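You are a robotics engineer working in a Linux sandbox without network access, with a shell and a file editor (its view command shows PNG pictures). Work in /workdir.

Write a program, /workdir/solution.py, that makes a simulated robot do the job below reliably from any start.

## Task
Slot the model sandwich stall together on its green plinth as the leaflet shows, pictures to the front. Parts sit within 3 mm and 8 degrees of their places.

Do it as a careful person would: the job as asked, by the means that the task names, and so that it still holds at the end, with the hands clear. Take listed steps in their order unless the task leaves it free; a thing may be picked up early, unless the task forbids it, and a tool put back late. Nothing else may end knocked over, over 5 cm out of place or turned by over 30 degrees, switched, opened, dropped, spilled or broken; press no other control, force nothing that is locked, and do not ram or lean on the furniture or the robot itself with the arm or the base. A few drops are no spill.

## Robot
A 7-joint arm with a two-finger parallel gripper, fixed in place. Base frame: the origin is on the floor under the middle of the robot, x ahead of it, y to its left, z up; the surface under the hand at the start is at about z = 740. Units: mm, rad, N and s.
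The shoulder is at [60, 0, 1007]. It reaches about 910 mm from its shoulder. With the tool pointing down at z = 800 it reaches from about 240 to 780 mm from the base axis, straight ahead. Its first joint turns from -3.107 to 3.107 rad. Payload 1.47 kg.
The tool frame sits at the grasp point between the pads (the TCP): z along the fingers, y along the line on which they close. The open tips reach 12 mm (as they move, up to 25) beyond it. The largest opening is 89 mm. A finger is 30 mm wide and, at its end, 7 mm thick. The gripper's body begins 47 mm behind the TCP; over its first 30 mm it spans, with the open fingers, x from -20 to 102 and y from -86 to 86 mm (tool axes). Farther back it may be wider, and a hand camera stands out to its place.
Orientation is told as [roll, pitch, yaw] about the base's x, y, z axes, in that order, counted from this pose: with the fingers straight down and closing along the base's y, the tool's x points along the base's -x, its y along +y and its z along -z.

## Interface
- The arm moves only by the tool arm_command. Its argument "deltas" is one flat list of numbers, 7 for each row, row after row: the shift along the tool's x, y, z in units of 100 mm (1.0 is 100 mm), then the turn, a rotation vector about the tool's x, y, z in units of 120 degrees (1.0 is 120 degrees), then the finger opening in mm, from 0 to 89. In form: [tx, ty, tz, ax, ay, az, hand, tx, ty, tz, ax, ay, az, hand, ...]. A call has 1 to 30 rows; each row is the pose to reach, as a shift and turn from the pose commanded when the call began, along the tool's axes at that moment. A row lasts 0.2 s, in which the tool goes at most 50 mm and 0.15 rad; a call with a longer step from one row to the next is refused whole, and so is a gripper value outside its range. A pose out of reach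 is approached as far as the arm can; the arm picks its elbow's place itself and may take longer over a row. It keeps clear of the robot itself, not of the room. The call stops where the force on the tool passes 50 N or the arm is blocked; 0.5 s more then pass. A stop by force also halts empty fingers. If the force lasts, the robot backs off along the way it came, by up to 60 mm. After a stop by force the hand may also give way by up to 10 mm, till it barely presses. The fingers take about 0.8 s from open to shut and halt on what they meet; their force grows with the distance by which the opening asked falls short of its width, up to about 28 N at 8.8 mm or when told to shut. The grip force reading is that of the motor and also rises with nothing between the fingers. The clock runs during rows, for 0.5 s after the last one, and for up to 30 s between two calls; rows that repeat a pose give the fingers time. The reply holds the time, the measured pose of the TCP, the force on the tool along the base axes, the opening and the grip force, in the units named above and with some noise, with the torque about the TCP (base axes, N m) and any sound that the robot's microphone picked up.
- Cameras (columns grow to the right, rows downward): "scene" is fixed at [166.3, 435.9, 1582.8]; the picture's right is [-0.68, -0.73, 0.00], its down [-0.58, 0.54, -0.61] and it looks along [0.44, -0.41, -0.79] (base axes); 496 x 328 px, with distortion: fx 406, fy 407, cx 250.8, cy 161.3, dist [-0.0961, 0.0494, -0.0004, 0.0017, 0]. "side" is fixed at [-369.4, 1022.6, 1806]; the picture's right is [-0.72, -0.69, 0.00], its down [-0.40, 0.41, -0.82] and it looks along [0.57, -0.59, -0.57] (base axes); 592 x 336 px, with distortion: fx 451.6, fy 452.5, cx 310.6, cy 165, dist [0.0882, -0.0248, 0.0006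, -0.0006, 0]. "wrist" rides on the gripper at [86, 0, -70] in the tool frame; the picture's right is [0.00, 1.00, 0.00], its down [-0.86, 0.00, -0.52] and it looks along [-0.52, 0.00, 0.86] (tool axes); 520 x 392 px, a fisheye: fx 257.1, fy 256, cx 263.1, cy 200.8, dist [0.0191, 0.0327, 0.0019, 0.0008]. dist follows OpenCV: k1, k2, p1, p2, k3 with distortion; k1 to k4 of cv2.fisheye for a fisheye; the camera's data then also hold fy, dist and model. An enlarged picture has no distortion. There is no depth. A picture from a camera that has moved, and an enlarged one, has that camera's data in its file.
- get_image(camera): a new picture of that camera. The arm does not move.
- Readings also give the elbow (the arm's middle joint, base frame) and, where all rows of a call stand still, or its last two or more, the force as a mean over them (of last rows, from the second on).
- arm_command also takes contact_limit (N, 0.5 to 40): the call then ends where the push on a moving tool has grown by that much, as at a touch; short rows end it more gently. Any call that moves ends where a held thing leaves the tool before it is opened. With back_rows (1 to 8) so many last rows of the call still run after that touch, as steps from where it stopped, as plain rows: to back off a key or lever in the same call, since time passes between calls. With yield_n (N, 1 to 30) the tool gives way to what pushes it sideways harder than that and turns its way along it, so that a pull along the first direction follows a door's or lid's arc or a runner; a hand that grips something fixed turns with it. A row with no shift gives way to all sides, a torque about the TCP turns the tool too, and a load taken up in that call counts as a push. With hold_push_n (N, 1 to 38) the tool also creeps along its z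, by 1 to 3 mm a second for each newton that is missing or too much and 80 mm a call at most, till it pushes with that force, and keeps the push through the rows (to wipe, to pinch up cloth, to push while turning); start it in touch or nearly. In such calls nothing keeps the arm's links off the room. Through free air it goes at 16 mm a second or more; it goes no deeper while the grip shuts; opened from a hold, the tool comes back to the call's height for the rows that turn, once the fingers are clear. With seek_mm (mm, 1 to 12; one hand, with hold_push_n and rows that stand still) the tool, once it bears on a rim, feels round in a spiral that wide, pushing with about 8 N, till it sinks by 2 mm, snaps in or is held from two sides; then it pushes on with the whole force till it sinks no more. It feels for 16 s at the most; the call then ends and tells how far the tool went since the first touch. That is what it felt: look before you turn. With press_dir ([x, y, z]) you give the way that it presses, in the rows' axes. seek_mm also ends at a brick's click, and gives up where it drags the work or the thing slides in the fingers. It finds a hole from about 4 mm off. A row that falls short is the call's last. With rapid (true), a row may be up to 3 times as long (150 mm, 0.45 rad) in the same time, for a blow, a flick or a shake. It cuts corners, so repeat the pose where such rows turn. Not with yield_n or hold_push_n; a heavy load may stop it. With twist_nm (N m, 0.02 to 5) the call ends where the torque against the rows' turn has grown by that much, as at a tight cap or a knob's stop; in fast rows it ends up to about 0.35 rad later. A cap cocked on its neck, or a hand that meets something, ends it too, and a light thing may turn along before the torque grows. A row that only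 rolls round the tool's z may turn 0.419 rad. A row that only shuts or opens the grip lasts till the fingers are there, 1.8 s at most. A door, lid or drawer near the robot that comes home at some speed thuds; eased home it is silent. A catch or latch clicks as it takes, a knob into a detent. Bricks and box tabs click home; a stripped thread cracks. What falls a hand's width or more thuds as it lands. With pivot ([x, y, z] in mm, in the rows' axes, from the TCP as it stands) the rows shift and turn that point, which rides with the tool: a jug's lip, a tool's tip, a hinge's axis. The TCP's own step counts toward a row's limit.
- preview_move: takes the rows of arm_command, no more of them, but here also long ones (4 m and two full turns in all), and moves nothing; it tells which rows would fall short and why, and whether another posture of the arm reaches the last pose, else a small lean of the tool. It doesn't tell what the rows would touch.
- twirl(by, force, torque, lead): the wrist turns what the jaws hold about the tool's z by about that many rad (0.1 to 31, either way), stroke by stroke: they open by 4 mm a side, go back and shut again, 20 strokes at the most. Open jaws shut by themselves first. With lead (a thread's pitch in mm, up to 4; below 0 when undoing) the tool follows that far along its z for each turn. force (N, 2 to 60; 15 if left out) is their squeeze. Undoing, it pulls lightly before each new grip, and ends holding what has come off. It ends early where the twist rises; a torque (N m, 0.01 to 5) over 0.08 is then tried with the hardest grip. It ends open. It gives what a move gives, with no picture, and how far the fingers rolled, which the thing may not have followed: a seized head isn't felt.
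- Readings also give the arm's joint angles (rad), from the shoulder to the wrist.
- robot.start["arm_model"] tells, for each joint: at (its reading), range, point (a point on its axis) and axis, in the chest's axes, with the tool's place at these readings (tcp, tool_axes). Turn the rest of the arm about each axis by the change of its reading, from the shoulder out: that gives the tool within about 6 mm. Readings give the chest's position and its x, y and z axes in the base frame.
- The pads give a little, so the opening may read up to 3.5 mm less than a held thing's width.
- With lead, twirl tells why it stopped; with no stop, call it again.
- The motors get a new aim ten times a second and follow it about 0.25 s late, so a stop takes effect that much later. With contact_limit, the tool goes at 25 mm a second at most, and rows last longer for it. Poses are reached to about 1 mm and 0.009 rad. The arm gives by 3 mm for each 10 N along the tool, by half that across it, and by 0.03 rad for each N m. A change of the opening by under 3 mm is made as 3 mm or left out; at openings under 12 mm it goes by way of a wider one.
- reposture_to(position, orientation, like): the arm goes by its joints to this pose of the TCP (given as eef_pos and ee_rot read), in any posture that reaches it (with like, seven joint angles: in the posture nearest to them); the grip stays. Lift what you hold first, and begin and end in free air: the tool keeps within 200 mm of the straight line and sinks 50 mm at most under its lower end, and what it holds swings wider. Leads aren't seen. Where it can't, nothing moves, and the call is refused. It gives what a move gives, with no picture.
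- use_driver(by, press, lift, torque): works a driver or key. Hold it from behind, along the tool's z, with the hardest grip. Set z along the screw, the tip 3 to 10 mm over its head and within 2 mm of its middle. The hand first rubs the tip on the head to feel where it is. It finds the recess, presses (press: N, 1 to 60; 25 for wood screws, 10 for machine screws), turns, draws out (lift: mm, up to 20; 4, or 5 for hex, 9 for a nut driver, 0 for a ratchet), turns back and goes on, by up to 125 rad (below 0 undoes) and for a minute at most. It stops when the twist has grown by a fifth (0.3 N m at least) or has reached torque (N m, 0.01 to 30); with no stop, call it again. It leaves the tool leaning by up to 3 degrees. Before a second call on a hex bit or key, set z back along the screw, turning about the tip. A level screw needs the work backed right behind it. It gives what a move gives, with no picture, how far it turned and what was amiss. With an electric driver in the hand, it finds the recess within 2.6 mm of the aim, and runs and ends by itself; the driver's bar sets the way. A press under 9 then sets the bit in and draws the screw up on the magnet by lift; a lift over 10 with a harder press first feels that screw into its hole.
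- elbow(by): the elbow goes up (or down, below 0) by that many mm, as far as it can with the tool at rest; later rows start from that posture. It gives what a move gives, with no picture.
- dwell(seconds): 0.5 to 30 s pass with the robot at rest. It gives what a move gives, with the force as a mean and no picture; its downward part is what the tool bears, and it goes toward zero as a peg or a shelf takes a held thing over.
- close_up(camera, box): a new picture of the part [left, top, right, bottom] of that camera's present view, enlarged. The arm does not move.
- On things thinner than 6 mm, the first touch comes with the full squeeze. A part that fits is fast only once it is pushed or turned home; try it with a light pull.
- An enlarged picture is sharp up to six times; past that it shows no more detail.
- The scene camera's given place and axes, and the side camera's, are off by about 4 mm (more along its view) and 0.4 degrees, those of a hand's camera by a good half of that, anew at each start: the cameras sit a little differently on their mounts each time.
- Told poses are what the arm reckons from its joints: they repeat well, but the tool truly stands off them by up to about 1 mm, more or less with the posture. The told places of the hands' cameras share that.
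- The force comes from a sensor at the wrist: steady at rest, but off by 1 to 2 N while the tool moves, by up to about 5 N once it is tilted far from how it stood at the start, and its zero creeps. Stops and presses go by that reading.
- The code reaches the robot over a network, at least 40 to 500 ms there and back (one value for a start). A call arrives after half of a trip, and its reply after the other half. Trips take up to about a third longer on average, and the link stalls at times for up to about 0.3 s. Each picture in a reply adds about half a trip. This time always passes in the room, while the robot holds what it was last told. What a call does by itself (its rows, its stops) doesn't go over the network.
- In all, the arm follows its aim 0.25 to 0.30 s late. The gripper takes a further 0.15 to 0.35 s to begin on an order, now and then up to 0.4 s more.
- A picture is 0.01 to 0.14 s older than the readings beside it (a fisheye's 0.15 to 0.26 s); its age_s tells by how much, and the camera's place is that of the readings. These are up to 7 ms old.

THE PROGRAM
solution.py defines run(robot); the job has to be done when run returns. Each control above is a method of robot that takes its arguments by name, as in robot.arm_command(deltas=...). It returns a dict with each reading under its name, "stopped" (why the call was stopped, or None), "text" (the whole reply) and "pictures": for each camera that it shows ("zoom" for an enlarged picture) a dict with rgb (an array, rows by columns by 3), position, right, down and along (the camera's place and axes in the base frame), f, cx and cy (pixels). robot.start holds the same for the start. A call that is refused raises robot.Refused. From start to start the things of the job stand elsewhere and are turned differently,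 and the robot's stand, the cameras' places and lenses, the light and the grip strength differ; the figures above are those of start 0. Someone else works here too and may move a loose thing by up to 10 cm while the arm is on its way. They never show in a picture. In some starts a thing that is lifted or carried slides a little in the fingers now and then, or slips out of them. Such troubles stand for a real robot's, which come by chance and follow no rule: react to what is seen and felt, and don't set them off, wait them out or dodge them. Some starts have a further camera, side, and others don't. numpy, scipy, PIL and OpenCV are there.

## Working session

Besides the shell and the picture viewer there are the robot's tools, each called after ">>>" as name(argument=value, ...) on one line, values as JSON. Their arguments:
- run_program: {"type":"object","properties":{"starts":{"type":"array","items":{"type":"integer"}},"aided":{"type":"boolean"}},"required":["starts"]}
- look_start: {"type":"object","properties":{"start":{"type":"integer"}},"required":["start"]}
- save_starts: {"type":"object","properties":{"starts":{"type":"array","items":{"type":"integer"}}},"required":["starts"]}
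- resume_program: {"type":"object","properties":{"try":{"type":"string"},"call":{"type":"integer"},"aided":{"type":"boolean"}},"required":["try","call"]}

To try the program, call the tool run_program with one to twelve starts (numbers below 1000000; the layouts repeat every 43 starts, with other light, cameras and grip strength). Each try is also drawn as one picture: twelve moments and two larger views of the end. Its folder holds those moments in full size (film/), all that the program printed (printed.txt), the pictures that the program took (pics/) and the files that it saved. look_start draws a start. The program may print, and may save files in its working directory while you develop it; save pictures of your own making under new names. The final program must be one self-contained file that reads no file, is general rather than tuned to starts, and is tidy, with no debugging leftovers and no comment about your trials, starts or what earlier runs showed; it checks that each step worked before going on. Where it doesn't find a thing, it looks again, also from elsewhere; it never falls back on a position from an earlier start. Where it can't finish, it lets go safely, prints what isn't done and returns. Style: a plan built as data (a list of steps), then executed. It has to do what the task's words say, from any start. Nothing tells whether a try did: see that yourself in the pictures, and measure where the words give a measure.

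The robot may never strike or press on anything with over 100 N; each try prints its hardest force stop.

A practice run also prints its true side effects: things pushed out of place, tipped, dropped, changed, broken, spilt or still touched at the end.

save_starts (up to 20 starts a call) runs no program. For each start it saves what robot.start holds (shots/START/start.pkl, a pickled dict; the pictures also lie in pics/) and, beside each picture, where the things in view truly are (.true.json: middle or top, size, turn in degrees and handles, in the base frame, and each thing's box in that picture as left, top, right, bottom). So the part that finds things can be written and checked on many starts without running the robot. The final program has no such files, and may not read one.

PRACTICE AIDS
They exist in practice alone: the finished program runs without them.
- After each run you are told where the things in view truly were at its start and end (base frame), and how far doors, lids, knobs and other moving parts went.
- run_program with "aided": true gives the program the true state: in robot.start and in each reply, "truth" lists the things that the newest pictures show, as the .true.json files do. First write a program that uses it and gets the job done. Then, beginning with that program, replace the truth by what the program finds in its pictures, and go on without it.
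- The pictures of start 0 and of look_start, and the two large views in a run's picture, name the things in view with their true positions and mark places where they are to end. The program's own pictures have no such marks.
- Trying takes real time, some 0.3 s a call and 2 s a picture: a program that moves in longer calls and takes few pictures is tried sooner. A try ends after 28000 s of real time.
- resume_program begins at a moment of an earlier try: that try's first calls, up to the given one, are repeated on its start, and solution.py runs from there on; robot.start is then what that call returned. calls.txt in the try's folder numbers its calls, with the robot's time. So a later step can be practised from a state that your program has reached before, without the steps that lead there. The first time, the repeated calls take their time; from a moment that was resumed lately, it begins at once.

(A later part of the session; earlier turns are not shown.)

```bash
cd /workdir; cat src/7_hold.py src/5_plan.py
```

```text
# ---------------------------------------------------------------- holding

@dataclass(eq=False)
class Grip:
    """Where the hand is in the frame of the part that it holds, and how wide that is.

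    A grip by a flat part's edges tells the pose in which the fingertips are 3 mm off its near face,
    and the shift that takes them on to its far face. It is gentle, as the pads overlap so little.
    In a skew grip the hand comes more upright than a leaning plate, and the pads draw that straight.
    """
    hand: np.ndarray
    width: float
    cost: float
    reach: np.ndarray = field(default_factory=lambda: np.zeros(3))
    skew: float = 0

    def entry(self):
        return self.hand @ about(self.pads, rx(self.skew))

    @property
    def pads(self):
        return (tip_of(self.width) - 8) * UP

    @property
    def by_edges(self):
        return self.reach.any()

    @property
    def opening(self):
        return self.width + (10 if self.width < 10 else 12) + abs(self.skew) / 4

    @property
    def shut(self):
        return self.width - 5 if self.by_edges else 0

    def holds(self, gap):
        return gap > max(self.shut + min(1.2, 0.45 * self.width), self.width - 5)


def face_grips(holds, tilts, insets, cost, plane=np.eye(4)):
    for (rank, (x, z, width)), tilt, inset, flip in itertools.product(holds, tilts, insets, (0, 180)):
        hand = plane @ at(x, 0, z) @ ry(tilt) @ rz(flip) @ DOWN @ at(0, 0, inset - tip_of(width))
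        yield Grip(hand, width, cost + 12 * rank - 3 * inset)


def edge_grips(name):
    plane, thickness = SLABS.get(name, (np.eye(4), 3))
    leans = (0, 25, -25, 38, -38, 45, -45, 52, -52, 58, -58)
    for (rank, (x, z, angle, width)), lean, face, flip in itertools.product(
            enumerate(EDGE_HOLDS[name]), leans, (0, 180), (90, 270)):
        for side in {x, -x}:
            over = plane @ at(side, 0, z) @ ry(angle) @ rx(face) @ at(0, -3 - thickness / 2, 0)
            turn = rx(lean - 90) @ rz(flip)
            corner = 13.5 * np.sign(round(turn[1, 0], 3))
            yield Grip(over @ turn @ at(-corner, 0, -tip_of(width)), width, 40 + 8 * rank,
                       over[:3, 1] * (3 + thickness))


def rim_grips(name):
    """Grips by the faces of a flat part, just inside its rim, all round it."""
    plane, thickness = SLABS.get(name, (np.eye(4), 3))
    shape = SHAPES[name]
    middle = apply(inv(plane), shape.centre) * (1, 0, 1)
    for angle in np.radians(range(0, 360, 45)):
        line = middle + np.outer(np.arange(70), (np.cos(angle), 0, np.sin(angle)))
        inside = np.flatnonzero(shape.distance(apply(plane, line)) < -1.4)
        if len(inside) and inside[-1] > 9:
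            x, _, z = line[inside[-1] - 9]
            yield from face_grips([(0, (x, z, thickness))], range(0, 360, 15), (8,), 45, plane)


def valance_grips():
    """Grips by the roof's valance, which stands up when the roof lies on its back."""
    for x, tilt in itertools.product((-40, 0, 40), range(120, 241, 15)):
        z = -2.2 - 13.5 * abs(np.sin(np.radians(tilt)))
        yield from face_grips([(0, (x, z, 1.5))], (tilt,), (0,), 60, at(0, -28.75, 0))


@functools.lru_cache(maxsize=None)
def grips_for(step):
    """The ways to hold a part. It costs extra if the camera would look down on the parasol."""
    shape = SHAPES[step.part]
    if shape.profile:
        grips = list(face_grips(enumerate(step.holds), range(0, 181, 10), (11, 8, 5.5), 0))
    else:
        grips = [*face_grips(enumerate(step.holds), range(-50, 51, 5), (8,), 0), *rim_grips(step.part)]
        grips += [Grip(grip.hand, grip.width, grip.cost + 30, skew=skew)
                  for grip in grips for skew in (-18, 18)]
        grips += edge_grips(step.part)
    if step.part == "roof":
        grips += valance_grips()
    for grip in grips:
        if step.part == "parasol" and grip.hand[1, 1] > 0:
            grip.cost += 0.5 * angle_between(grip.hand[:3, 2], -UP)
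    alone = Room([Thing(step.part, shape, np.eye(4))])
    return [grip for grip in grips
            if alone.left(pose(grip.reach) @ grip.entry, grip.opening, enough=3) > 1.5]


def pinched(part, grip):
    """The held part's pose in the hand once the pads have centred and squared it."""
    local = part.local
    point = apply(grip.hand, grip.pads)
    spot = apply(local, point) * (1, 0, 1)
    if part.shape.profile:
        squared = swing(local[:3, 2], local[:3, 2] * (1, 0, 1)) @ local
    else:
        squared = swing(local[:3, :3] @ grip.hand[:3, 1], np.array([0, 1.0, 0])) @ local
    return pose(spot - apply(squared, point)) @ squared


def rolls_of(shape, where):
    """The poses that a part may as well be taken to have: a round one's, rolled about its axis."""
    if not shape.profile:
        return [where]
    if abs(where[2, 2]) < 0.98:
        where = where @ rz(np.degrees(np.arctan2(where[2, 1], where[2, 0])))
    rolls = [where @ rz(roll) for roll in ANY]
    return sorted((r for r in rolls if abs(r[2, 1]) < 0.3), key=lambda r: round(abs(r[2, 1]), 1))


def way_out(room, where, gap):
    """The shift, along the fingers or straight up, on which the open hand has the more room."""
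    ways = (-40 * where[:3, 2], 40 * UP)
    rooms = [min(room.left(pose(way * share) @ where, gap, enough=6) for share in (0.25, 0.5, 1))
             for way in ways]
    return ways[1] if rooms[1] > rooms[0] + 0.5 else ways[0]


def suits(chain, room, where, grip, lift, margin):
    """Whether the hand has room to open and close at this pose and can go up from it."""
    states = (0, grip.opening), (lift / 2, grip.opening), (0, grip.width)
    return (where[2, 2] < -0.3 and where[2, 0] > -0.72
            and all(room.left(pose(UP * z) @ where, gap, enough=margin + 1) > margin for z, gap in states)
            and all(chain.solve(pose(UP * z) @ where) is not None for z in (lift, 0)))


@dataclass(eq=False)
class Halt:
    """Where a part may be left: the pose in which it rests, and that in which it is let go."""
    rest: np.ndarray
    where: np.ndarray = None
    cost: float = 0
    step: Step = None       # the joint that takes it there; on the bench there is none
    turn: float = 0


class Ways:
    """Plans how a part gets to its place: at once, or with new grips at one or two stopovers."""

    def __init__(self, job, step):
        self.job, self.step, self.part = job, step, job.things[step.part]
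        self.rooms = [job.room(self.part)] + [job.room(self.part, clutter=False)] * bool(job.clutter)
        for name in ("take", "leave", "leads_on", "behind"):
            setattr(self, name, functools.cache(getattr(self, name)))

    def halts_at(self, step, cost=0):
        for turn in step.turns:
            goal = self.job.goal_of(step, turn)
            yield Halt(goal, goal, cost, step, turn)

    def bench_halts(self):
        """The stopovers at the two best spots before the board: near by, and away from other things."""
        job, shape = self.job, self.part.shape
        points = job.floor_at(apply(job.board.pose, corners(range(-200, 201, 50), (-235,), (0,))))
        room = np.min([other.shape.distance(apply(inv(other.pose), points + 8 * UP))
                       for other in job.present() + job.clutter if other is not self.part], 0)
        order = np.argsort(norm(points - self.part.centre, axis=1) - 10 * np.minimum(room, 100))
        for rank, (stopover, rest) in enumerate(STOPOVERS[self.part.name].items()):
            pairs = zip(lying(shape, [rest], 30), lying(shape, [stopover], 30))
            for point, (rest, where) in itertools.product(points[order[:2]], pairs):
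                yield Halt(pose(point) @ rest, pose(point + 4 * UP) @ where, 60 + 2 * rank)

    def ends(self):
        return list(self.halts_at(self.step))

    def stopovers(self):
        """The free slots and the spots on the bench where the part has not yet been left in vain."""
        part = self.part
        halts = [halt for cost, parking in parkings(part.name) for halt in self.halts_at(parking, cost)
                 if self.rooms[0].around(part.shape, pose(15 * UP) @ halt.where, 4) > 3]
        halts += self.bench_halts()
        for halt in halts:
            halt.cost += 0.04 * norm(halt.where[:2, 3]) + 0.05 * apart(halt.where, part.pose)[1]
        return [halt for halt in halts if self.is_new(halt.where)]

    def is_new(self, where):
        return all(max(np.divide(apart(where, used), (60, 25))) > 1 for used in self.job.used[self.part])

    def take(self, halt, grip, room, margin):
        """The pose in which the part, resting there, can be taken with the grip, or None."""
        if grip.skew and abs((halt.rest @ grip.entry)[2, 1]) > abs((halt.rest @ grip.hand)[2, 1]) - 0.02:
            return None
        return next((roll for roll in rolls_of(self.part.shape, halt.rest)
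                     if suits(self.job.arm.chain, room, roll @ grip.entry, grip, 30, margin)
                     and room.left(roll @ pose(0.6 * grip.reach) @ grip.entry, grip.opening, enough=1) > 0.5), None)

    def leave(self, halt, grip, room, margin):
        """Whether the part, held with the grip, can be left there."""
        lift = halt.step.depth + 8 if halt.step else 21
        return suits(self.job.arm.chain, room, halt.where @ pose(grip.reach) @ grip.hand, grip, lift, margin)

    def leads_on(self, halt, stops):
        """Whether the part gets from the halt to its place with that many stopovers."""
        return any(self.moves([grip for grip in grips_for(self.step) if not grip.skew], halt, stops, (2,)))

    def moves(self, grips, start, stops, margins):
        """Each grip, pose and next halt for a way with that many stopovers, the best first.

        The start is None if the part is held already. Less room, and more lean of the hand, cost extra.
        """
        def leans(poses, hands):
            return np.degrees(np.arccos(np.clip(-np.array(poses)[:, 2] @ np.array(hands)[..., 2].T, -1, 1)))

        halts, shape = self.stopovers if stops else self.ends, self.part.shape
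        first = leans(rolls_of(shape, start.rest), [grip.entry for grip in grips]).min(0) if start else 0
        second = leans([halt.where for halt in halts], [grip.hand for grip in grips])
        steepest = np.array([[56 if halt.step and not shape.profile else 72] for halt in halts])
        if start is None and self.job.balks > 1:
            steepest[[halt.step is not None for halt in halts]] = -1
        cost = np.add.outer([halt.cost for halt in halts],
                            [grip.cost + 25 * self.job.misses[self.part, grip.width] for grip in grips])
        cost = cost + np.where((first > 72) | (second > steepest), np.inf, 0.7 * np.hypot(first, second))
        levels = [(15 * k, self.rooms[0], margin) for k, margin in enumerate(margins)]
        levels += [(200, room, margins[-1]) for room in self.rooms[1:]]
        cost = np.add.outer([level[0] for level in levels], cost).round()
        order = np.argsort(cost, axis=None, kind="stable")[:np.isfinite(cost).sum()]
        for i, j, k in zip(*np.unravel_index(order, cost.shape)):
            level, halt, grip = levels[i][1:], halts[j], grips[k]
            if stops or self.leave(halt, grip, *level):
                taken = self.take(start, grip, *level) if start else self.part.pose
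                if (taken is not None and self.leave(halt, grip, *level)
                        and (not stops or self.leads_on(halt, stops - 1))):
                    yield grip, taken, halt

    def plans(self, grips, start, margins):
        """The best first moves of the ways with no, one and two stopovers."""
        for stops in range(3):
            yield from itertools.islice(self.moves(grips, start, stops, margins), 12)

    def shifts(self):
        """Level shifts along which nothing is in the part's way, those into the open first."""
        job, part, found = self.job, self.part, []
        standing = Room([other for other in job.present() + job.clutter
                         if other not in (part, job.board, job.plinth)])
        for heading in range(0, 360, 30):
            for length in range(10, 101, 10):
                shift = rz(heading)[:3, 0] * length
                if self.rooms[-1].around(part.shape, pose(shift + 2.5 * UP) @ part.pose, 1) < 0:
                    break
                room = standing.around(part.shape, pose(shift) @ part.pose, 70)
                step_down = np.ptp(job.floor_at([part.centre, part.centre + 1.3 * shift])[:, 2])
                cost = 0.15 * (length + abs(norm((part.centre + shift)[:2]) - 500)) + step_down - room
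                found += [(cost, heading, length)] * (length in (30, 60, 100))
        return [(heading, length) for _, heading, length in sorted(found)]

    def behind(self, heading, offset):
        """The poses, 4 mm up, in which shut fingers have room behind the part, that far off its middle."""
        part, alone, way = self.part, Room([self.part]), rz(heading)[:3, 0]
        skin = apply(part.pose, part.shape.skin)
        foot = np.r_[part.centre[:2], skin[:, 2].min()] + offset * np.ptp(skin @ np.cross(UP, way)) * np.cross(UP, way)
        leans = [(0, 0, 0)] + [rz(side)[:3, 0] * lean for lean in (15, 28, 40) for side in range(0, 360, 45)]
        starts = []
        for lean, yaw in itertools.product(leans, (90, 270, 0, 180)):
            turn = pose(turn=lean) @ rz(heading + yaw) @ DOWN @ at(0, 0, -tip_of(0))
            start = pose(foot - apply(turn, hand_shape(0).skin)[:, 2].min() * UP) @ turn
            while (free := alone.left(start, 0, enough=4)) < 2.5:
                start = pose(-way * (3 - free)) @ start
            start = pose(4 * UP) @ start
            if (part.shape.distance(apply(inv(part.pose) @ start, [tip_of(0) * UP]))[0] < 22
                    and self.is_new(start) and self.rooms[-1].left(start, 0, enough=3) > 2):
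                starts.append(start)
        return starts

    def pushes(self):
        """The shifts that shut fingers can give the part, each with their pose behind it."""
        for offset, (heading, length) in itertools.product((0, 0.2, -0.2, 0.35, -0.35), self.shifts()):
            way = rz(heading)[:3, 0]
            for start in self.behind(heading, offset):
                path = [pose(way * gone) @ start for gone in range(0, length + 5, 8)]
                if (all(self.rooms[-1].left(where, 0, enough=3) > 2 for where in path)
                        and all(self.job.arm.chain.solve(where) is not None for where in (start, path[-1]))):
                    yield way * length, start
                    break


# ---------------------------------------------------------------- the plan

@dataclass(eq=False)
class Step:
    """One picture of the leaflet."""
    part: str
    onto: tuple         # the things that take it
    place: tuple        # where it ends, in the plinth's frame
    turns: tuple        # the ways it may face
    depth: float        # how far it slides in
    aside: tuple        # where it waits for a look at both halves of the joint
    holds: tuple        # where the pads may take it: (x, z, width), the best first
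    play: tuple = (0.8, 0.3)    # how far off along its x and y it still goes in
    bevel: tuple = (1.5, 0)     # how much farther off it is caught by a bevel
    home: tuple = (-3.0, 1.8)   # between which heights over its place it is in
    rest: np.ndarray = field(default_factory=pose)      # its pose there, if not upright


ANY = tuple(range(0, 360, 15))
PLAN = [
    Step("back wall", ("plinth",), (-40, 45, 0), (0,), 10, (0, -9),
         ((0, 60, 3), (15, 60, 3), (-15, 60, 3))),
    Step("left wall", ("plinth",), (-86.5, 21.5, 0), (-90, 90), 10, (-13, -4), ((0, 63, 3),)),
    Step("right wall", ("plinth",), (6.5, 21.5, 0), (90, -90), 10, (13, -4), ((0, 63, 3),)),
    Step("dotted panel", ("plinth",), (-40, -2, 0), (0,), 10, (0, -10),
         ((0, 24, 3), (0, 28, 3), (0, 32, 3))),
    Step("counter", ("dotted panel",), (-40, -2, 32), (0,), 6, (0, -24), ((0, 5, 24),)),
    Step("roof", ("left wall", "right wall"), (-40, 17.5, 74), (0,), 6, (0, -45),
         ((0, 13, 13), (0, 14.3, 13)), (0.6, 1.1), (0, 1.5)),
    Step("sign", ("roof",), (-40, 17.5, 87.5), (0,), 10, (0, -10), ((0, 20, 3),)),
    Step("dark tree", ("plinth",), (66, 28, 0), (0,), 10, (0, -9), ((0, 44, 3), (0, 52, 3))),
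    Step("pale tree", ("dark tree",), (66, 28, 0), (90, -90), 72, (0, -14),
         ((20.5, 50, 3), (-20.5, 50, 3)), (0.5, 0.8), (0, 1)),
    Step("table", ("plinth",), (58, -31, 0), ANY, 10, (0, -26),
         ((0, 23, 34), (0, 1.5, 22)), (0.8, 0.8), (1, 1)),
    Step("parasol", ("table",), (58, -31, 7), ANY, 20, (0, -12), ((0, 56, 46),),
         (1.5, 1.5), (1.5, 1.5)),
    Step("chalkboard", ("plinth",), (-78, -42, 0), (0,), 10, (0, -9),
         ((0, 30, 3), (-4, 39, 3))),
]
STEPS = {step.part: step for step in PLAN}

# The height on each thing at which it takes another part.
MOUTHS = {"dotted panel": 38, "left wall": 80, "right wall": 80, "roof": 13.5, "dark tree": 50, "table": 27}

# The slots in which a plate may be stood for a new grip: (thing, place, way it runs, length).
SLOTS = ([("board", (*HOLDERS[name][:2], 0), 0, tab + 0.5) for name, tab in TABS.items()]
         + [("plinth", step.place, step.turns[0], TABS[step.part] + 0.5)
            for step in PLAN if step.onto == ("plinth",) and step.part in TABS])


def parkings(name):
    """Steps that stand a plate in a slot: upright, on its side or on a corner, with what that costs."""
    for spin, cost in {0: 0, 90: 20, -90: 20, 78: 30, -78: 30, 102: 30, -102: 30}.items():
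        x, _, z = apply(ry(spin), SHAPES[name].fixed_marks[:, :3]).T
        sunk = x[z < z.min() + 9.5]
        rest = at(-(sunk.min() + sunk.max()) / 2, 0, -10 - z.min()) @ ry(spin)
        for base, place, turn, length in SLOTS if name in TABS else ():
            spare = length - np.ptp(sunk)
            if spare > 0:
                yield cost, Step(name, (base,), place, (turn, turn + 180), 10, (0, -9), (),
                                 (0.6 + spare / 2, 0.3), home=(-9, 4), rest=rest)
```

```bash
cd /workdir; cat src/2_kit.py; cat dev/drop.py dev/res.py dev/wrap.py dev/ts.sh; grep -n "def pattern" -A22 src/3_vision.py
```

```text
# ---------------------------------------------------------------- the kit and the hand
# Seen from the front, a part's x goes right, its y back and its z up. Its origin is the
# middle of the face that it stands on; that of the plinth and the board is on top.

CROWN = [(7.5, 27), (16.5, 29.3), (22, 34.7), (24, 42), (22, 50), (14, 64), (8, 70)]
TRUNK = [(11, 0), (7.5, 27)]
SIDE_WALL = plate(foot_tab(26), [(21, 0), (21, 74)], top_tab(16, 74))

# The parts board has a holder for each part; that of a plate is a slot for its tab.
HOLDERS = {
    "plinth": (0, -45, 16), "back wall": (-200, 90, 0), "left wall": (-240, 5, 0),
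    "right wall": (240, 90, 0), "dotted panel": (200, 5, 0), "counter": (75, 85, 10),
    "roof": (-52, 85, 16), "sign": (-200, -80, 0), "dark tree": (165, 90, 0),
    "pale tree": (-160, 5, -12), "table": (195, -80, 0), "parasol": (253, -80, -12),
    "chalkboard": (145, -80, 0),
}
TABS = {"back wall": 56, "dotted panel": 42, "sign": 30, "left wall": 26, "right wall": 26,
        "pale tree": 22, "chalkboard": 18, "dark tree": 13}

SHAPES = {
    "board": sum((slot(*HOLDERS[name][:2], 0, tab + 0.5, 3.5) for name, tab in TABS.items()),
                 block(560, 260, -16, 0) + block(70, 32, 0, 16, HOLDERS["roof"][:2])
                 + block(60, 14, 0, 10, HOLDERS["counter"][:2])),
    "plinth": (block(210, 120, -16, 0) + slot(-40, 45, 0, 56.5, 3.5)
               + slot(-86.5, 21.5, 0, 3.5, 26.5) + slot(6.5, 21.5, 0, 3.5, 26.5)
               + slot(-40, -2, 0, 42.5, 3.5) + slot(66, 28, 0, 13.5, 3.5)
               + slot(58, -31, 0, 8.5, 8.5) + slot(-78, -42, 0, 18.5, 3.5)),
    "back wall": plate(foot_tab(56), [(48, 0), (48, 74)]),
    "left wall": SIDE_WALL,
    "right wall": SIDE_WALL,
    "dotted panel": plate(foot_tab(42), [(48, 0), (48, 32)], top_tab(36, 32)),
    "counter": sum((slot(0, 0, z, 36.5, 3.5, False) for z in (0, 6)),
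                   block(86, 24, 0, 6, sharp=False)),
    "roof": sum((slot(*spot, 4.2, 17.2, False) for spot in corners((-46.5, 46.5), (4,), (0, 3))),
                block(116, 56, 0, 3) + block(50, 13, 3, 13.5) + slot(0, 0, 13.5, 30.5, 3.5)
                + Shape([corners((-58, 58), (-29.5, -28), (-9, 3))],
                        [edge((-58, -29.5, 3), (58, -29.5, 3))])),
    "sign": plate(foot_tab(30),
                  [(27, 0), (29.8, 1.2), (31, 4), (31, 28), (29.8, 30.8), (27, 32)]),
    "dark tree": plate(foot_tab(13), TRUNK, CROWN + [(3.4, 71.2), (1.75, 68.5), (1.75, 36)]),
    "pale tree": plate([(1.75, 36), (1.75, 0)] + TRUNK, CROWN + [(0, 72)]),
    "table": (turned([(2.5, -10), (4, -8.3), (4, 0)], [(11, 0), (11, 3), (7, 6)],
                     [(7, 6), (7, 19)], [(17, 19), (16.8, 26.7)])
              + Shape(edges=loop(circle(3.5, 27, 12)))),
    "parasol": turned([(0.5, 0), (2, 3.5), (2, 52)], [(23, 52), (23, 60), (2, 71)],
                      [(2, 71), (3, 73), (0.7, 77)]),
    "chalkboard": plate(foot_tab(18), [(14, 0), (14, 40)]),
}

# The things of one plain colour, as the logarithms of red and of blue over green.
TINTS = {"plinth": (-0.13, -0.5), "counter": (0.35, -0.5), "table": (0.05, -0.1),
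         "parasol": (0.6, -1.4)}

# The plates that have a picture on one face only.
PLAIN_BACKED = ("back wall", "dotted panel", "sign", "chalkboard")

# How loose things come to rest on a level floor, as (tilt about x, after a turn about y).
RESTS = {name: [(90, 0)] for name in TABS} | {
    "plinth": [(0, 0)], "counter": [(0, 0), (90, 0)], "roof": [(-9, 0), (180, 0)],
    "table": [(76, 0), (180, 0)], "parasol": [(51, 0), (67, 0), (144, 0)]}

# How a part may be let go on the bench for a new grip, and the rest into which it then tips.
FLAT = {(side * tilt, spin): (side * 90, spin)
        for tilt, spin in [(90, 0), (50, 0), (50, 90), (50, 180), (50, 270)] for side in (1, -1)}
STOPOVERS = dict.fromkeys(TABS, FLAT) | {
    "counter": dict.fromkeys([(0, 0), (40, 0), (-40, 0), (180, 0), (140, 0), (-140, 0), (0, 50), (0, -50)],
                             (0, 0)),
    "roof": dict.fromkeys([(-9, 0), (0, 72), (0, -72), (50, 0), (-50, 0)], (-9, 0)) | {(180, 0): (180, 0)},
    "table": {(0, -100): (0, -76)}, "parasol": {(0, -67): (0, -67)}}

# Where the pads may take a flat part by its edges: (x, z, angle from x to their line, width).
SIDE_EDGES = [(0, 62, 0, 42), (0, 37, 0, 42), (0, 12, 0, 42), (17.5, 37, 90, 74)]
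TREE_EDGES = [(0, 41, 0, 48), (0, 12, 0, 19)]
EDGE_HOLDS = {
    "back wall": [(40, 37, 90, 74), (0, -4, 0, 56), (47, 37, 90, 74)],
    "left wall": SIDE_EDGES, "right wall": SIDE_EDGES,
    "dotted panel": [(38, 16, 90, 32), (0, 14, 90, 48)],
    "counter": [(0, 0, 90, 24), (28, 0, 90, 24)],
    "roof": [(42, 0, 90, 57.5), (0, 0, 90, 57.5)],
    "sign": [(0, 24, 0, 62), (0, 10, 0, 62), (22, 16, 90, 32), (0, 11, 90, 42)],
    "dark tree": TREE_EDGES, "pale tree": TREE_EDGES,
    "chalkboard": [(0, 34, 0, 28), (0, 8, 0, 28), (0, 15, 90, 50)],
}

# For the flat parts that end level: the frame of their middle plane, and their thickness.
SLABS = {"counter": (at(0, 0, 3) @ rx(90), 6), "roof": (at(0, -0.75, 1.5) @ rx(90), 3)}

BENCH = 740.0


def surroundings(behind):
    """The bench, the leaflet that stands that far behind the board's middle, and the wall to its right."""
    return Shape([
        corners((-1500, 1500), (-1500, 1500), (-100, -16)),
        np.vstack([corners((-320, 320), (behind, 500), (-16,)),
                   corners((-320, 320), (behind + 130, 500), (262,))]),
        corners((620, 700), (-1500, 1500), (-16, 900)),
    ])


def tip_of(gap):
    """How far the fingertips reach beyond the TCP."""
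    return np.interp(gap, (24, 36, 48, 62, 76, 89), (25, 24.7, 23.4, 20.9, 17.2, 12.4))


def prism(half_width, side, *outline):
    """The corners of a link of the gripper, from its (y, z) outline."""
    return [(x, side * y, z) for x in (-half_width, half_width) for y, z in outline]


@functools.lru_cache(maxsize=None)
def hand_shape(gap):
    """The fingers, the gripper's body, its camera and the wrist, in the tool frame."""
    tip, inner = tip_of(gap), gap / 2
    outer, back, joint = inner + 6.5, inner + 13.3, (inner + 30.5, tip - 56.5)
    out, high = (np.interp(gap, (3, 36, 60, 89), sizes)
                 for sizes in ((55, 69, 78, 87), (-37.5, -45.5, -52, -62)))
    solids = []
    for side in (-1, 1):
        solids += [
            prism(15.5, side, (inner, tip - 40), (inner, tip - 2), (outer, tip - 2), (outer, tip - 40))
            + prism(13.5, side, (inner, tip), (outer, tip)),
            prism(8, side, (outer, tip - 42), (outer, tip - 9), (back, tip - 9), (back, tip - 42)),
            prism(14, side, (inner + 1, tip - 42), (inner + 17, tip - 44), (inner + 19, -50), (5, -50)),
            prism(8.5, side, (back + 1, tip - 41), joint, (back, tip - 60)),
            prism(6.5, side, joint, (out, high), (out, high - 6), (45, high - 22)),
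        ]
    solids += [
        np.vstack([corners((-22, 29), (-53, 53), (-47,)), corners((-37, 37), (-53, 53), (-155,))]),
        corners((-57, -25), (-16, 16), (-80, -122)),
        prism(13, 1, (77, -76), (97, -65), (110, -88), (90, -100)) @ np.eye(3)[[1, 0, 2]],
        prism(6, 1, (90, -85), (90, -100), (30, -115), (30, -130)) @ np.eye(3)[[1, 0, 2]],
        np.vstack([circle(42, -155, 8), circle(55, -290, 8)]),
    ]
    return Shape(solids)

_DROP = dict(p=0.3, parts=None, left=3, seed=0)
def _inject(job, part, rng, phase):
    arm = job.arm; f0 = arm.follow
    def follow(path, **k):
        if phase == 'wait' and not _DROP.get('there') or phase == 'travel' and not _DROP.get('there') and (len(path) < 4 or _DROP.get('legs') and rng.random() < 0.35): return f0(path, **k)
        del arm.follow; _DROP['there'] = False
        far = [k for k, p in enumerate(path) if k and norm((p - path[0])[:2, 3]) > 8] or [len(path) - 1]
        n = max(0, rng.choice(far) - 2) if phase == 'travel' else len(path) + 1 if phase == 'wait' else 0
        path = list(path) + [path[-1]] * 7 if phase != 'lift' else [arm.pose] * 6
        a = max(0, n - 6)
        if a and not f0(path[:a], rest=0): return False
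        back, deltas = inv(arm.pose), []
        if apart(arm.pose, path[a])[0] > 48 or apart(arm.pose, path[a])[1] > 8.4: path = [arm.pose] * len(path)
        for k in range(a, min(len(path), n + 6)):
            step = back @ path[k]; deltas += [*step[:3, 3] / 100, *turn_of(step) / 120, arm.gap + 6 if k >= n else arm.opening]
        arm.read(arm.robot.arm_command(deltas=[float(d) for d in deltas]))
        _p('INJECT DROP', phase, part.name, part.centre); arm.fingers(0); arm.stopped = 'dropped for practice'; return False
    arm.follow = follow
_det = detour
def detour(*a): r = _det(*a); _DROP['legs'] = len(r); _p('DETOUR', r); return r
_carry = Job.carry
def _carry2(self, part, where):
    r = _carry(self, part, where)
    if r and 'follow' in vars(self.arm):
        _DROP['there'] = True; self.arm.follow([self.arm.pose]); raise Trouble('dropped for practice')
    return r
Job.carry = _carry2
def _rng(job): return _DROP.setdefault('rng', np.random.default_rng(int(abs(job.arm.lenses['scene']['f'] * 1000 + _DROP['seed']))))
_seat0 = Job.deliver
def _seat(self, step, part):
    rng = _rng(self)
    if (part.name in _DROP['parts'] if _DROP['parts'] else rng.random() < _DROP['p']) and _DROP['left'] > 0 and part.name not in _DROP.setdefault('done', set()):
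        _DROP['left'] -= 1; _DROP['done'].add(part.name); _inject(self, part, rng, rng.choice(['lift', 'travel', 'wait'], p=(0.25, 0.55, 0.2)))
    return _seat0(self, step, part)
Job.deliver = _seat

def run(robot):
    import re, glob
    here = np.array(robot.dwell(seconds=0.5)['eef_pos']); found = []
    for name, call, more in CASES:
        pos = snap = None
        for l in open(glob.glob(f'/workdir/runs/{name}')[0] + '/trace.txt'):
            m = re.match(r'\[(\d+) \d+\] (.*)', l)
            if not m: continue
            if int(m[1]) > call: break
            if m[2].startswith('@'): pos = np.array(re.search(r'\[([^\]]*)\]', m[2])[1].split(), float)
            if m[2].startswith('snap#') and 'withdraw' not in m[2]: snap = int(m[2].split()[0][5:]), int(m[1])
        found.append((norm(pos - here), name, call, more, snap))
    _, name, call, more, (k, at_call) = min(found)
    job = _resume(robot, name, k); print('resumed', name, k)
    if at_call < call: job.recover()
    left = [s for s in PLAN if job.things[s.part].parent is not job.plinth]
    job.doubt = True
    for step in left[:more]:
        if not job.persist(job.do, step): print('FAILED', step.part); break
    else: job.persist(job.inspect)
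    job.persist(job.withdraw)


# ======== development wrapper (never in the final file)
import pickle as _pk, time as _tm, traceback as _tb
np.set_printoptions(precision=2, suppress=True, linewidth=200)
_print = print
_LOG = []; _S = {'n': 0, 't': 0}
def _six(T): return np.r_[T[:3, 3], turn_of(T)]
def _p(*a):
    with open('trace.txt', 'a') as f: _print(f"[{_S['n']} {_S['t']:.0f}]", *a, file=f)
def _snap(things, view): return {t.name: view.where(t).copy() for t in things if t.local is not None}
_fit0 = fit
def fit(views, shown, free, things):
    before = {t: t.local.copy() for t in free}
    things0 = things; things = list(things) + [t for t in shown if t not in things]
    pre = [(_snap(things + [v.camera], v)) for v in views]
    q = _fit0(views, shown, free, things0)
    k = len(_LOG)
    _LOG.append(dict(views=[v.idx for v in views], shown=[t.name for t in shown], free={t.name: s for t, s in free.items()},
                     pre=pre, post=[_snap(things + [v.camera], v) for v in views], q=q, call=_S['n']))
    _p(f"  fit#{k} v{[v.idx for v in views]} q={q:.2f}", *[f"{t.name}:{_six(inv(pose(pivot_of(t))) @ inv(before[t]) @ t.local @ pose(pivot_of(t)))}" for t in free])
    return q
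_VIEWS = []
_vi = View.__init__
def _vinit(self, picture, camera, hand):
    _vi(self, picture, camera, hand); self.idx = len(_VIEWS)
    _VIEWS.append(dict(lens=dict(picture), camera=camera.name, campose=camera.pose.copy(), hand=hand.pose.copy(), gap=_S.get('gap', 89), truth=_S.get('truth'), call=_S['n']))
View.__init__ = _vinit
def _truth(T):
    job = _S.get('job'); T = T['things'] if isinstance(T, dict) else T; out = []
    for t in T:
        if 'centre' not in t or 'yaw' not in t: continue
        c = np.array(t['centre'])
        near = [x for x in job.present() if x.name.split()[-1] in t['name'].split() and (x.name.split()[0] in t['name'] or 'side wall' in t['name'] and x.name != 'back wall')] if job else []
        if not near: continue
        x = min(near, key=lambda x: norm(x.centre - c)); e = x.centre - c
        if x is job.held or norm(e) > 3.5 and x.name != 'board': out.append(f"{x.name}{'*' * (x is job.held)} true{c} y{t['yaw']} t{t.get('tilt')} err{e.round(1)}")
    if out: _p('   TRUTH', '; '.join(out))
class _Robot:
    def __init__(s, r): s.r = r; s.start = r.start; s.Refused = r.Refused
    def __getattr__(s, name):
        f = getattr(s.r, name)
        def call(**k):
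            _S['n'] += 1; L = f(**k)
            if 'time' in L: _S['t'] = L['time']
            if L.get('truth') and name == 'close_up': _truth(L['truth']); _S['truth'] = L['truth']
            if 'eef_pos' in L:
                _S['gap'] = L['finger_gap']; d = k.get('deltas', [0] * 7)
                _p('@' + name[:3], len(d) // 7, *[f'{a[:4]}={b}' for a, b in k.items() if a != 'deltas'], np.array(L['eef_pos']), np.degrees(L['ee_rot']).round(1), 'F', np.array(L['ft_force']), 'g', L['finger_gap'], L['grip_force'], 'j3', L['joint angles'][2], (L['stopped'] or '')[:60],
                   ' | '.join(l for l in L['text'].split('\n') if not l.startswith(('time', 'eef', 'ee_', 'ft_', 'moment', 'finger_', 'grip_', 'joint', 'elbow', 'chest', 'mean', 'stopped', 'truth', 'stops so')))[:200])
            return L
        return call
def _trace(cls, name, show):
    f = getattr(cls, name)
    def g(self, *a, **k):
        _p('>>', name, *[getattr(x, 'part', getattr(x, 'name', '')) for x in a][:1]); t0 = _tm.process_time()
        r = f(self, *a, **k)
        if show: _p('<<', name, show(self, r, *a), f'cpu {_tm.process_time() - t0:.1f}')
        return r
    setattr(cls, name, g)
_trace(Workplace, 'calibrate', lambda s, r: (_six(inv(s.arm.mount) @ s.wrist.local), _six(s.plinth.pose)))
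_trace(Job, 'fetch', lambda s, r, *a: r and (_six(s.grip.hand @ DOWN).round(0), s.grip.width, s.grip.by_edges))
_trace(Job, 'nudge', lambda s, r, st, part: part.centre)
_trace(Job, 'seat', lambda s, r, st, *a: (r, st.onto, st.place, turn_of(st.rest).round(0)))
_trace(Job, 'straighten', lambda s, r, *a: r)
_trace(Job, 'inspect', lambda s, r: '; '.join(f"{t.name} {(apply(t.local, t.shape.centre) - apply(s.place_of(t.name), t.shape.centre)).round(1)} {angle_between(t.pose[:3, 2], UP):.1f}" for t in s.fitted()))
_lg = Job.let_go
def _letgo(self, where, *a): _p('   let go: off', _six(inv(where) @ self.held.pose)); return _lg(self, where, *a)
Job.let_go = _letgo
for _n in ('pick', 'put_down', 'check', 'recover', 'sight'): _trace(Job, _n, None)
_trace(Workplace, 'find', lambda s, r, t, *g: (t.centre, round(angle_between(t.pose[:3, 2], UP)), [(c.centre[:2].round(), round(c.shape.radius)) for c in s.clutter]))
_trace(Workplace, 'examine', lambda s, r, t, p, *g: (p, round(r[0], 2), r[1] is not None and apply(r[1], t.shape.centre)))
_cr = Workplace.credence
def _cred(self, views, thing, q): r = _cr(self, views, thing, q); _p(f'    fit# credence {r:.2f}', thing.centre, round(angle_between(thing.pose[:3, 2], UP))); return r
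Workplace.credence = _cred
_pt = pattern
def pattern(view, thing, others): r = _pt(view, thing, others); _p('    PATTERN', thing.name, view.idx, np.round(r, 3)); return r
def print(*a): _print(*a); _p('PRINT', *a)
_ji = Job.__init__
def _jinit(self, robot): _ji(self, robot); _S['job'] = self
Job.__init__ = _jinit
_fi = Job.feel_in
def _feel(self, step, part, turn, *a):
    rd = self.arm.read; skin = apply(step.rest, part.shape.skin)
    lead = skin[skin[:, 2] < skin[:, 2].min() + 0.5].mean(0) if step.depth < 30 else 36 * UP
    def read(L): rd(L); _p('    off' + '!' * bool(L['stopped']), _six(pose(-lead) @ step.rest @ inv(self.goal_of(step, turn)) @ part.pose @ inv(step.rest) @ pose(lead)))
    self.arm.read = read
    try: return _fi(self, step, part, turn, *a)
    finally: del self.arm.read
Job.feel_in = _feel
_SNAPS = []
def _state(job):
    arm = job.arm
    return dict(call=_S['n'], things={n: (t.local is not None and t.local.copy(), t.parent and t.parent.name) for n, t in job.things.items()},
                lost=[t.name for t in job.lost], held=job.held and job.held.name, grip=job.grip and vars(job.grip), haunts={t.name: list(h) for t, h in job.haunts.items()},
                clutter=[c.shape.solids for c in job.clutter], hand=arm.pose.copy(), joints=arm.joints.copy(), gap=arm.gap, opening=arm.opening, wrist=job.wrist.local.copy(),
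                trim=arm.trim, scene=arm.cameras['scene'].local, earlier=[(v.idx, {t.name: p for t, p in v.known.items()}) for v in job.earlier])
def _resume(robot, run, k):
    import glob
    L = _pk.load(open(sorted(glob.glob(f'/workdir/runs/{run}*'))[0] + '/log.pkl', 'rb')); s = L['snaps'][k]; now = robot.start
    robot.start = _S['start'] = L['start']; job = Job(robot); arm = job.arm; T = job.things | {'hand': job.hand, 'surroundings': job.backdrop, 'backdrop': job.backdrop}
    for n, (loc, par) in s['things'].items(): T[n].local = None if loc is False else loc; T[n].parent = T.get(par)
    job.lost = {T[n] for n in s['lost']}; job.held = T.get(s['held']); job.grip = s['grip'] and Grip(**{k: v for k, v in s['grip'].items() if k != 'entry'})
    job.haunts = {T[n]: h for n, h in s['haunts'].items()}; job.clutter = [Thing('clutter', Shape(c), np.eye(4)) for c in s['clutter']]
    arm.opening = s['opening']; job.wrist.local = s['wrist']; arm.trim = s.get('trim', np.eye(4)); arm.cameras['scene'].local = s.get('scene', arm.cameras['scene'].local)
    for i, known in s.get('earlier', []):
        v = View(L['views'][i]['lens'], job.wrist, job.hand); v.known = {T[n]: p for n, p in known.items()}; v.hand_shape = hand_shape(round(L['views'][i]['gap'])); job.earlier.append(v)
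    arm.hand.local = s['hand']; arm.read(robot.dwell(seconds=0.5)); return job
def _snapshot(name):
    f = getattr(Job, name)
    def g(self, *a, **k):
        _SNAPS.append(_state(self) | dict(what=name)); _p(f'snap#{len(_SNAPS) - 1}', name); return f(self, *a, **k)
    setattr(Job, name, g)
for _n in ('fetch', 'deliver', 'inspect', 'withdraw'): _snapshot(_n)
_run0 = run
def run(robot):
    try: _run0(_Robot(robot))
    except BaseException: _print(_tb.format_exc()[-300:]); _p(_tb.format_exc())
    finally:
        _pk.dump(dict(fits=_LOG, views=_VIEWS, snaps=_SNAPS, start={k: v for k, v in _S.get('start', robot.start).items() if k != 'truth'}), open('log.pkl', 'wb')); print('calls', _S['n'], 'time', _S['t'], 'pics', len(_VIEWS), 'cpu', round(_tm.process_time()))
#!/bin/bash
# ts.sh RUN [from-regex] [n] : very short trace
grep -v "fit#\|    off\|@arm\|@elb\|snap#\|PATTERN\|^[^ ]* [^ ]* >> \(examine\|sight\|find\|fetch\|seat\|inspect\|recover\|pick\)\|<< inspect" /workdir/runs/$1/trace.txt | awk "/${2:-INJECT|left the tool}/{f=1} f" | sed 's/array//g; s/np.float64//g; s/np.True_/T/; s/np.False_/F/; s/  */ /g' | cut -c1-${W:-140} | head -${3:-60}
276:def pattern(view, thing, others):
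277-    """How strong a pattern the near face of a plate shows, and how squarely it is seen."""
278-    eye = apply(inv(thing.pose), view.eye)
279-    points = thing.shape.centre + corners(np.arange(-50, 50.1), (0,), np.arange(-50, 50.1))
280-    face = (thing.shape.distance(points) < 0).reshape(101, 101)
281-    points = apply(thing.pose, points + (0, 1.5 * np.sign(eye[1]), 0))
282-    seen = view.inside(view.project(points), 2) & ~view.hidden(points, thing, others)
283-    seen = ~maximum_filter(~(face & seen.reshape(101, 101)), 7)
284-    if seen.sum() < 100:
285-        return 0.0, 0.0
286-    logs = view.sample(view.logs, points).reshape(101, 101, 3)
287-    ground = gaussian_filter(logs * seen[..., None], (3, 3, 0))[seen]
288-    detail = logs[seen] - ground / gaussian_filter(seen * 1.0, 3)[seen, None]
289-    square = abs(unit(eye - thing.shape.centre)[1]) * seen.sum() / (~maximum_filter(~face, 7)).sum()
290-    return np.percentile(norm(detail, axis=1), 85), square
291-
292-
293-def search(view, shape, rests, places, gap, most):
294-    """Scores and poses, that gap apart, for a shape in one of the rests at one of the places."""
295-    camera, alike = view.where(view.camera), view.alike
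296-    places = places[view.inside(view.project(places), 3)]
297-    if not len(places):
298-        return []
```

```bash
cd /workdir; W=130 dev/ts.sh 045_start196 'INJECT|left the tool|slipped' 110
```

```text
[91 209] INJECT DROP travel right wall [648.95 82.17 868.6 ]
[92 211] PRINT Trouble: the arm stopped on its way (dropped for practice).
[96 217] TRUTH left wall true[625. 41. 779.] y-63.0 t60 err[-53.5 260. 27.9]
[98 222] TRUTH left wall true[625. 41. 779.] y-63.0 t60 err[-53.5 260. 27.9]
[100 231] TRUTH left wall true[625. 41. 779.] y-63.0 t60 err[-53.5 260. 27.9]
[100 231] << examine (([684.96, -25.19, 755.78]), 0.28, ([684.66, -21.76, 789.69])) cpu 11.6
[103 245] TRUTH left wall true[625. 41. 779.] y-63.0 t60 err[-53.5 260. 27.9]
[105 251] TRUTH left wall true[625. 41. 779.] y-63.0 t60 err[-53.5 260. 27.9]
[107 256] TRUTH left wall true[625. 41. 779.] y-63.0 t60 err[-53.5 260. 27.9]
[109 263] TRUTH left wall true[625. 41. 779.] y-63.0 t60 err[-53.5 260. 27.9]
[109 263] << examine (([624.45, 33.97, 757.28]), (0.9), ([624.35, 40.22, 778.63])) cpu 13.5
[110 263] << find (([624.35, 40.22, 778.63]), 60, []) cpu 29.6
[121 305] PRINT Trouble: the right wall has slipped out.
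[126 321] TRUTH left wall true[625. 39. 780.] y-63.0 t59 err[-53.8 261.7 26.6]
[128 326] TRUTH left wall true[625. 39. 780.] y-63.0 t59 err[-53.8 261.7 26.6]
[128 326] << examine (([624.26, 40.65, 755.78]), 0.9, ([624.59, 38.94, 779.19])) cpu 3.9
[129 326] << find (([624.59, 38.94, 779.19]), 59, []) cpu 4.0
[140 361] << fetch (([ -0., 29., 75., -25., 25., 87.]), 42, T) cpu 7.4
[140 361] DETOUR (([-145., 100., 0.]),)
[144 376] TRUTH right wall* true[590. 455. 816.] y90.0 t0 err[ 0.6 -0.8 0.1]
[145 376] TRUTH right wall* true[590. 455. 816.] y90.0 t0 err[ 0.8 -0.8 0.2]
[149 384] let go: off [-0.59 -0.57 -0.25 -0.12 0.32 -0.09]
[151 389] << seat (True, ('board',), (-240, 5, 0), ([0., 0., 0.])) cpu 2.4
[153 393] TRUTH left wall true[600. 455. 791.] y90.0 t0 err[ -29. -154.4 15.5]
[155 398] TRUTH left wall true[600. 455. 791.] y90.0 t0 err[ -29. -154.4 15.5]
[155 398] << examine (([600.5 , 453.97, 755.78]), 0.9, ([599.7 , 453.94, 789.65])) cpu 4.6
[155 398] << find (([599.7 , 453.94, 789.65]), 0, []) cpu 4.7
[162 417] << fetch (([-0., 0., 80., 0., -0., 0.]), 3, F) cpu 1.0
[162 417] DETOUR (([-145., -45., 0.]),)
[166 444] TRUTH right wall* true[567. 195. 834.] y0.0 t0 err[ 0.4 -0.5 -1.1]
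[167 444] TRUTH right wall* true[567. 195. 834.] y0.0 t0 err[ 0.6 -0.8 -1.1]
[173 455] let go: off [ 0.02 -0.06 -0.39 -0.19 -0.16 -0.09]
[175 460] << seat (True, ('plinth',), (6.5, 21.5, 0), ([0., 0., 0.])) cpu 8.6
[175 460] >> check right wall
[183 476] << fetch (([-0., 0., 49., 0., -0., 0.]), 3, F) cpu 1.7
[183 476] DETOUR (([ 65., -45., 0.]),)
[185 482] INJECT DROP travel dotted panel [504.38 149.3 811.88]
[186 484] PRINT Trouble: the arm stopped on its way (dropped for practice).
[194 504] << examine (([547.61, 254.45, 771.78]), 0.59, ([548.02, 260.79, 781.32])) cpu 12.0
[203 540] << examine (([512.38, 121.3 , 773.28]), (0.9), ([511.36, 125.63, 785.78])) cpu 12.2
[203 540] << find (([511.36, 125.63, 785.78]), 90, []) cpu 31.7
[214 574] << fetch (([49., 30., 16., 47., 96., 96.]), 32, T) cpu 1.1
[214 574] DETOUR ()
[219 596] TRUTH dotted panel* true[594. 16. 818.] y-180.0 t90 err[-3.3 -0.3 0.4]
[220 596] TRUTH dotted panel* true[594. 16. 818.] y-180.0 t90 err[-3.6 -0.3 1. ]
[223 601] TRUTH dotted panel* true[600. 17. 804.] y17.0 t90 err[ 0.2 -0.5 -2.3]
[224 601] TRUTH dotted panel* true[600. 17. 804.] y17.0 t90 err[ 0.6 -0.3 -2.5]
[228 608] let go: off [-2.86 -1.09 0.18 0.13 0.14 0.03]
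[230 612] << seat (True, ('board',), (200, 5, 0), ([ -0., -90., -0.])) cpu 2.8
[234 621] << examine (([599.99, 15.9 , 755.78]), 0.96, ([599.67, 15.74, 791.75])) cpu 4.9
[234 621] << find (([599.67, 15.74, 791.75]), 90, []) cpu 5.0
[246 656] << fetch (([ 6., -0., 48., 31., 0., 177.]), 3, F) cpu 1.6
[246 656] DETOUR (([ 65., -45., 0.]),)
[251 679] TRUTH dotted panel* true[537. 255. 811.] y-90.0 t0 err[ 0.9 -0.8 -0.2]
[252 679] TRUTH dotted panel* true[538. 255. 811.] y-90.0 t0 err[-0.5 -0.3 -0.4]
[258 689] let go: off [-0.45 0.36 0.27 0.16 -0.08 -0.19]
[260 694] << seat (True, ('plinth',), (-40, -2, 0), ([0., 0., 0.])) cpu 7.6
[260 694] >> check dotted panel
[269 716] << fetch (([-0., 0., 22., 0., -0., 0.]), 24, F) cpu 2.8
[269 716] DETOUR (([ 65., -45., 0.]),)
[272 725] TRUTH counter* true[523. 255. 828.] y-90.0 t1 err[-0.2 -0.8 -0.3]
[273 725] TRUTH counter* true[523. 255. 828.] y-90.0 t1 err[-0. -1.1 -0.3]
[275 731] let go: off [-0.26 0.52 0.17 0.06 -0.03 0.16]
[277 736] << seat (True, ('dotted panel',), (-40, -2, 32), ([0., 0., 0.])) cpu 2.1
[277 736] >> check counter
[286 752] << fetch (([-0., 0., 31., 0., -0., 0.]), 13, F) cpu 2.0
[287 755] INJECT DROP lift roof [679.02 267.02 798.57]
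[288 757] PRINT Trouble: the arm stopped on its way (dropped for practice).
[295 773] << examine (([679.19, 266.72, 755.78]), 0.91, ([679.69, 266.58, 773.86])) cpu 3.8
[296 773] << find (([679.69, 266.58, 773.86]), 0, []) cpu 3.8
[306 802] << fetch (([-0., 0., 31., 0., -0., 0.]), 13, F) cpu 1.0
[308 807] TRUTH roof* true[522. 255. 869.] y-90.0 t0 err[-0.2 -0.7 -0.3]
[309 807] TRUTH roof* true[522. 255. 869.] y-90.0 t0 err[-0.6 -0.3 -0.5]
[309 807] << seat (False, ('left wall', 'right wall'), (-40, 17.5, 74), ([0., 0., 0.])) cpu 1.4
[311 811] TRUTH roof* true[521. 257. 869.] y-90.0 t0 err[ 0.1 -0.2 -0. ]
[312 811] TRUTH roof* true[521. 257. 869.] y-90.0 t0 err[ 0.3 -0.5 0. ]
[312 811] << seat (False, ('left wall', 'right wall'), (-40, 17.5, 74), ([0., 0., 0.])) cpu 0.9
[314 815] TRUTH roof* true[520. 257. 870.] y-89.0 t0 err[ 0.9 -0.8 -0.7]
[315 815] TRUTH roof* true[520. 257. 870.] y-89.0 t0 err[ 0.7 -0.7 -0.7]
[315 815] << seat (False, ('left wall', 'right wall'), (-40, 17.5, 74), ([0., 0., 0.])) cpu 0.9
[315 815] >> put_down roof
[318 821] TRUTH roof* true[360. 215. 759.] y-90.0 t9 err[-0.1 -0.8 -0.6]
[319 821] TRUTH roof* true[360. 215. 759.] y-90.0 t9 err[ 0.4 -0.9 -0.3]
[320 825] let go: off [-0.01 -0.08 0.45 -0.23 0.34 -0.12]
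[326 836] << examine (([360.98, 214.25, 739.78]), 0.94, ([360.26, 214.12, 746.74])) cpu 5.5
[327 836] << find (([360.26, 214.12, 746.74]), 9, []) cpu 5.6
[337 866] << fetch (([-0., 0., 30., 0., -0., 0.]), 13, F) cpu 0.9
[339 870] TRUTH roof* true[522. 254. 868.] y-90.0 t0 err[-0.1 0.2 0.1]
[340 870] TRUTH roof* true[522. 254. 868.] y-90.0 t0 err[0.1 0.2 0.2]
[340 870] << seat (False, ('left wall', 'right wall'), (-40, 17.5, 74), ([0., 0., 0.])) cpu 1.4
[342 875] TRUTH roof* true[521. 256. 869.] y-90.0 t0 err[ 0.5 0. -0.4]
[343 875] TRUTH roof* true[521. 256. 869.] y-90.0 t0 err[ 0.2 0.1 -0.4]
[343 875] << seat (False, ('left wall', 'right wall'), (-40, 17.5, 74), ([0., 0., 0.])) cpu 1.4
[345 880] TRUTH roof* true[521. 256. 869.] y-89.0 t0 err[ 0.1 -0.1 0.1]
[346 880] TRUTH roof* true[521. 256. 869.] y-89.0 t0 err[ 0.6 -0.2 0.1]
[346 880] << seat (False, ('left wall', 'right wall'), (-40, 17.5, 74), ([0., 0., 0.])) cpu 1.5
[346 880] >> put_down roof
[349 887] TRUTH roof* true[359. 214. 759.] y-120.0 t9 err[ 0.5 -0.6 -0.1]
[350 887] TRUTH roof* true[359. 214. 759.] y-120.0 t9 err[ 0.1 -0.4 -0.3]
[351 890] let go: off [-0. -0.01 0.16 0.3 0.14 -0.12]
[357 902] << examine (([358.28, 213.6 , 739.78]), 0.91, ([357.97, 213.46, 746.51])) cpu 6.8
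[358 902] << find (([357.97, 213.46, 746.51]), 9, []) cpu 6.9
[368 933] << fetch (([-0., 0., 30., 0., -0., 0.]), 13, F) cpu 1.2
[370 937] TRUTH roof* true[521. 255. 869.] y-90.0 t1 err[-0.1 -0.2 0.7]
[371 937] TRUTH roof* true[521. 255. 869.] y-90.0 t1 err[ 0.1 -0.4 0.5]
[371 937] << seat (False, ('left wall', 'right wall'), (-40, 17.5, 74), ([0., 0., 0.])) cpu 1.5
[373 942] TRUTH roof* true[521. 257. 869.] y-90.0 t1 err[ 1.2 -1.2 -0. ]
[374 942] TRUTH roof* true[521. 257. 869.] y-90.0 t1 err[ 0.8 -0.5 -0.1]
[374 942] << seat (False, ('left wall', 'right wall'), (-40, 17.5, 74), ([0., 0., 0.])) cpu 1.6
[376 948] TRUTH roof* true[521. 255. 869.] y-89.0 t0 err[-0. 0.3 -0. ]
```

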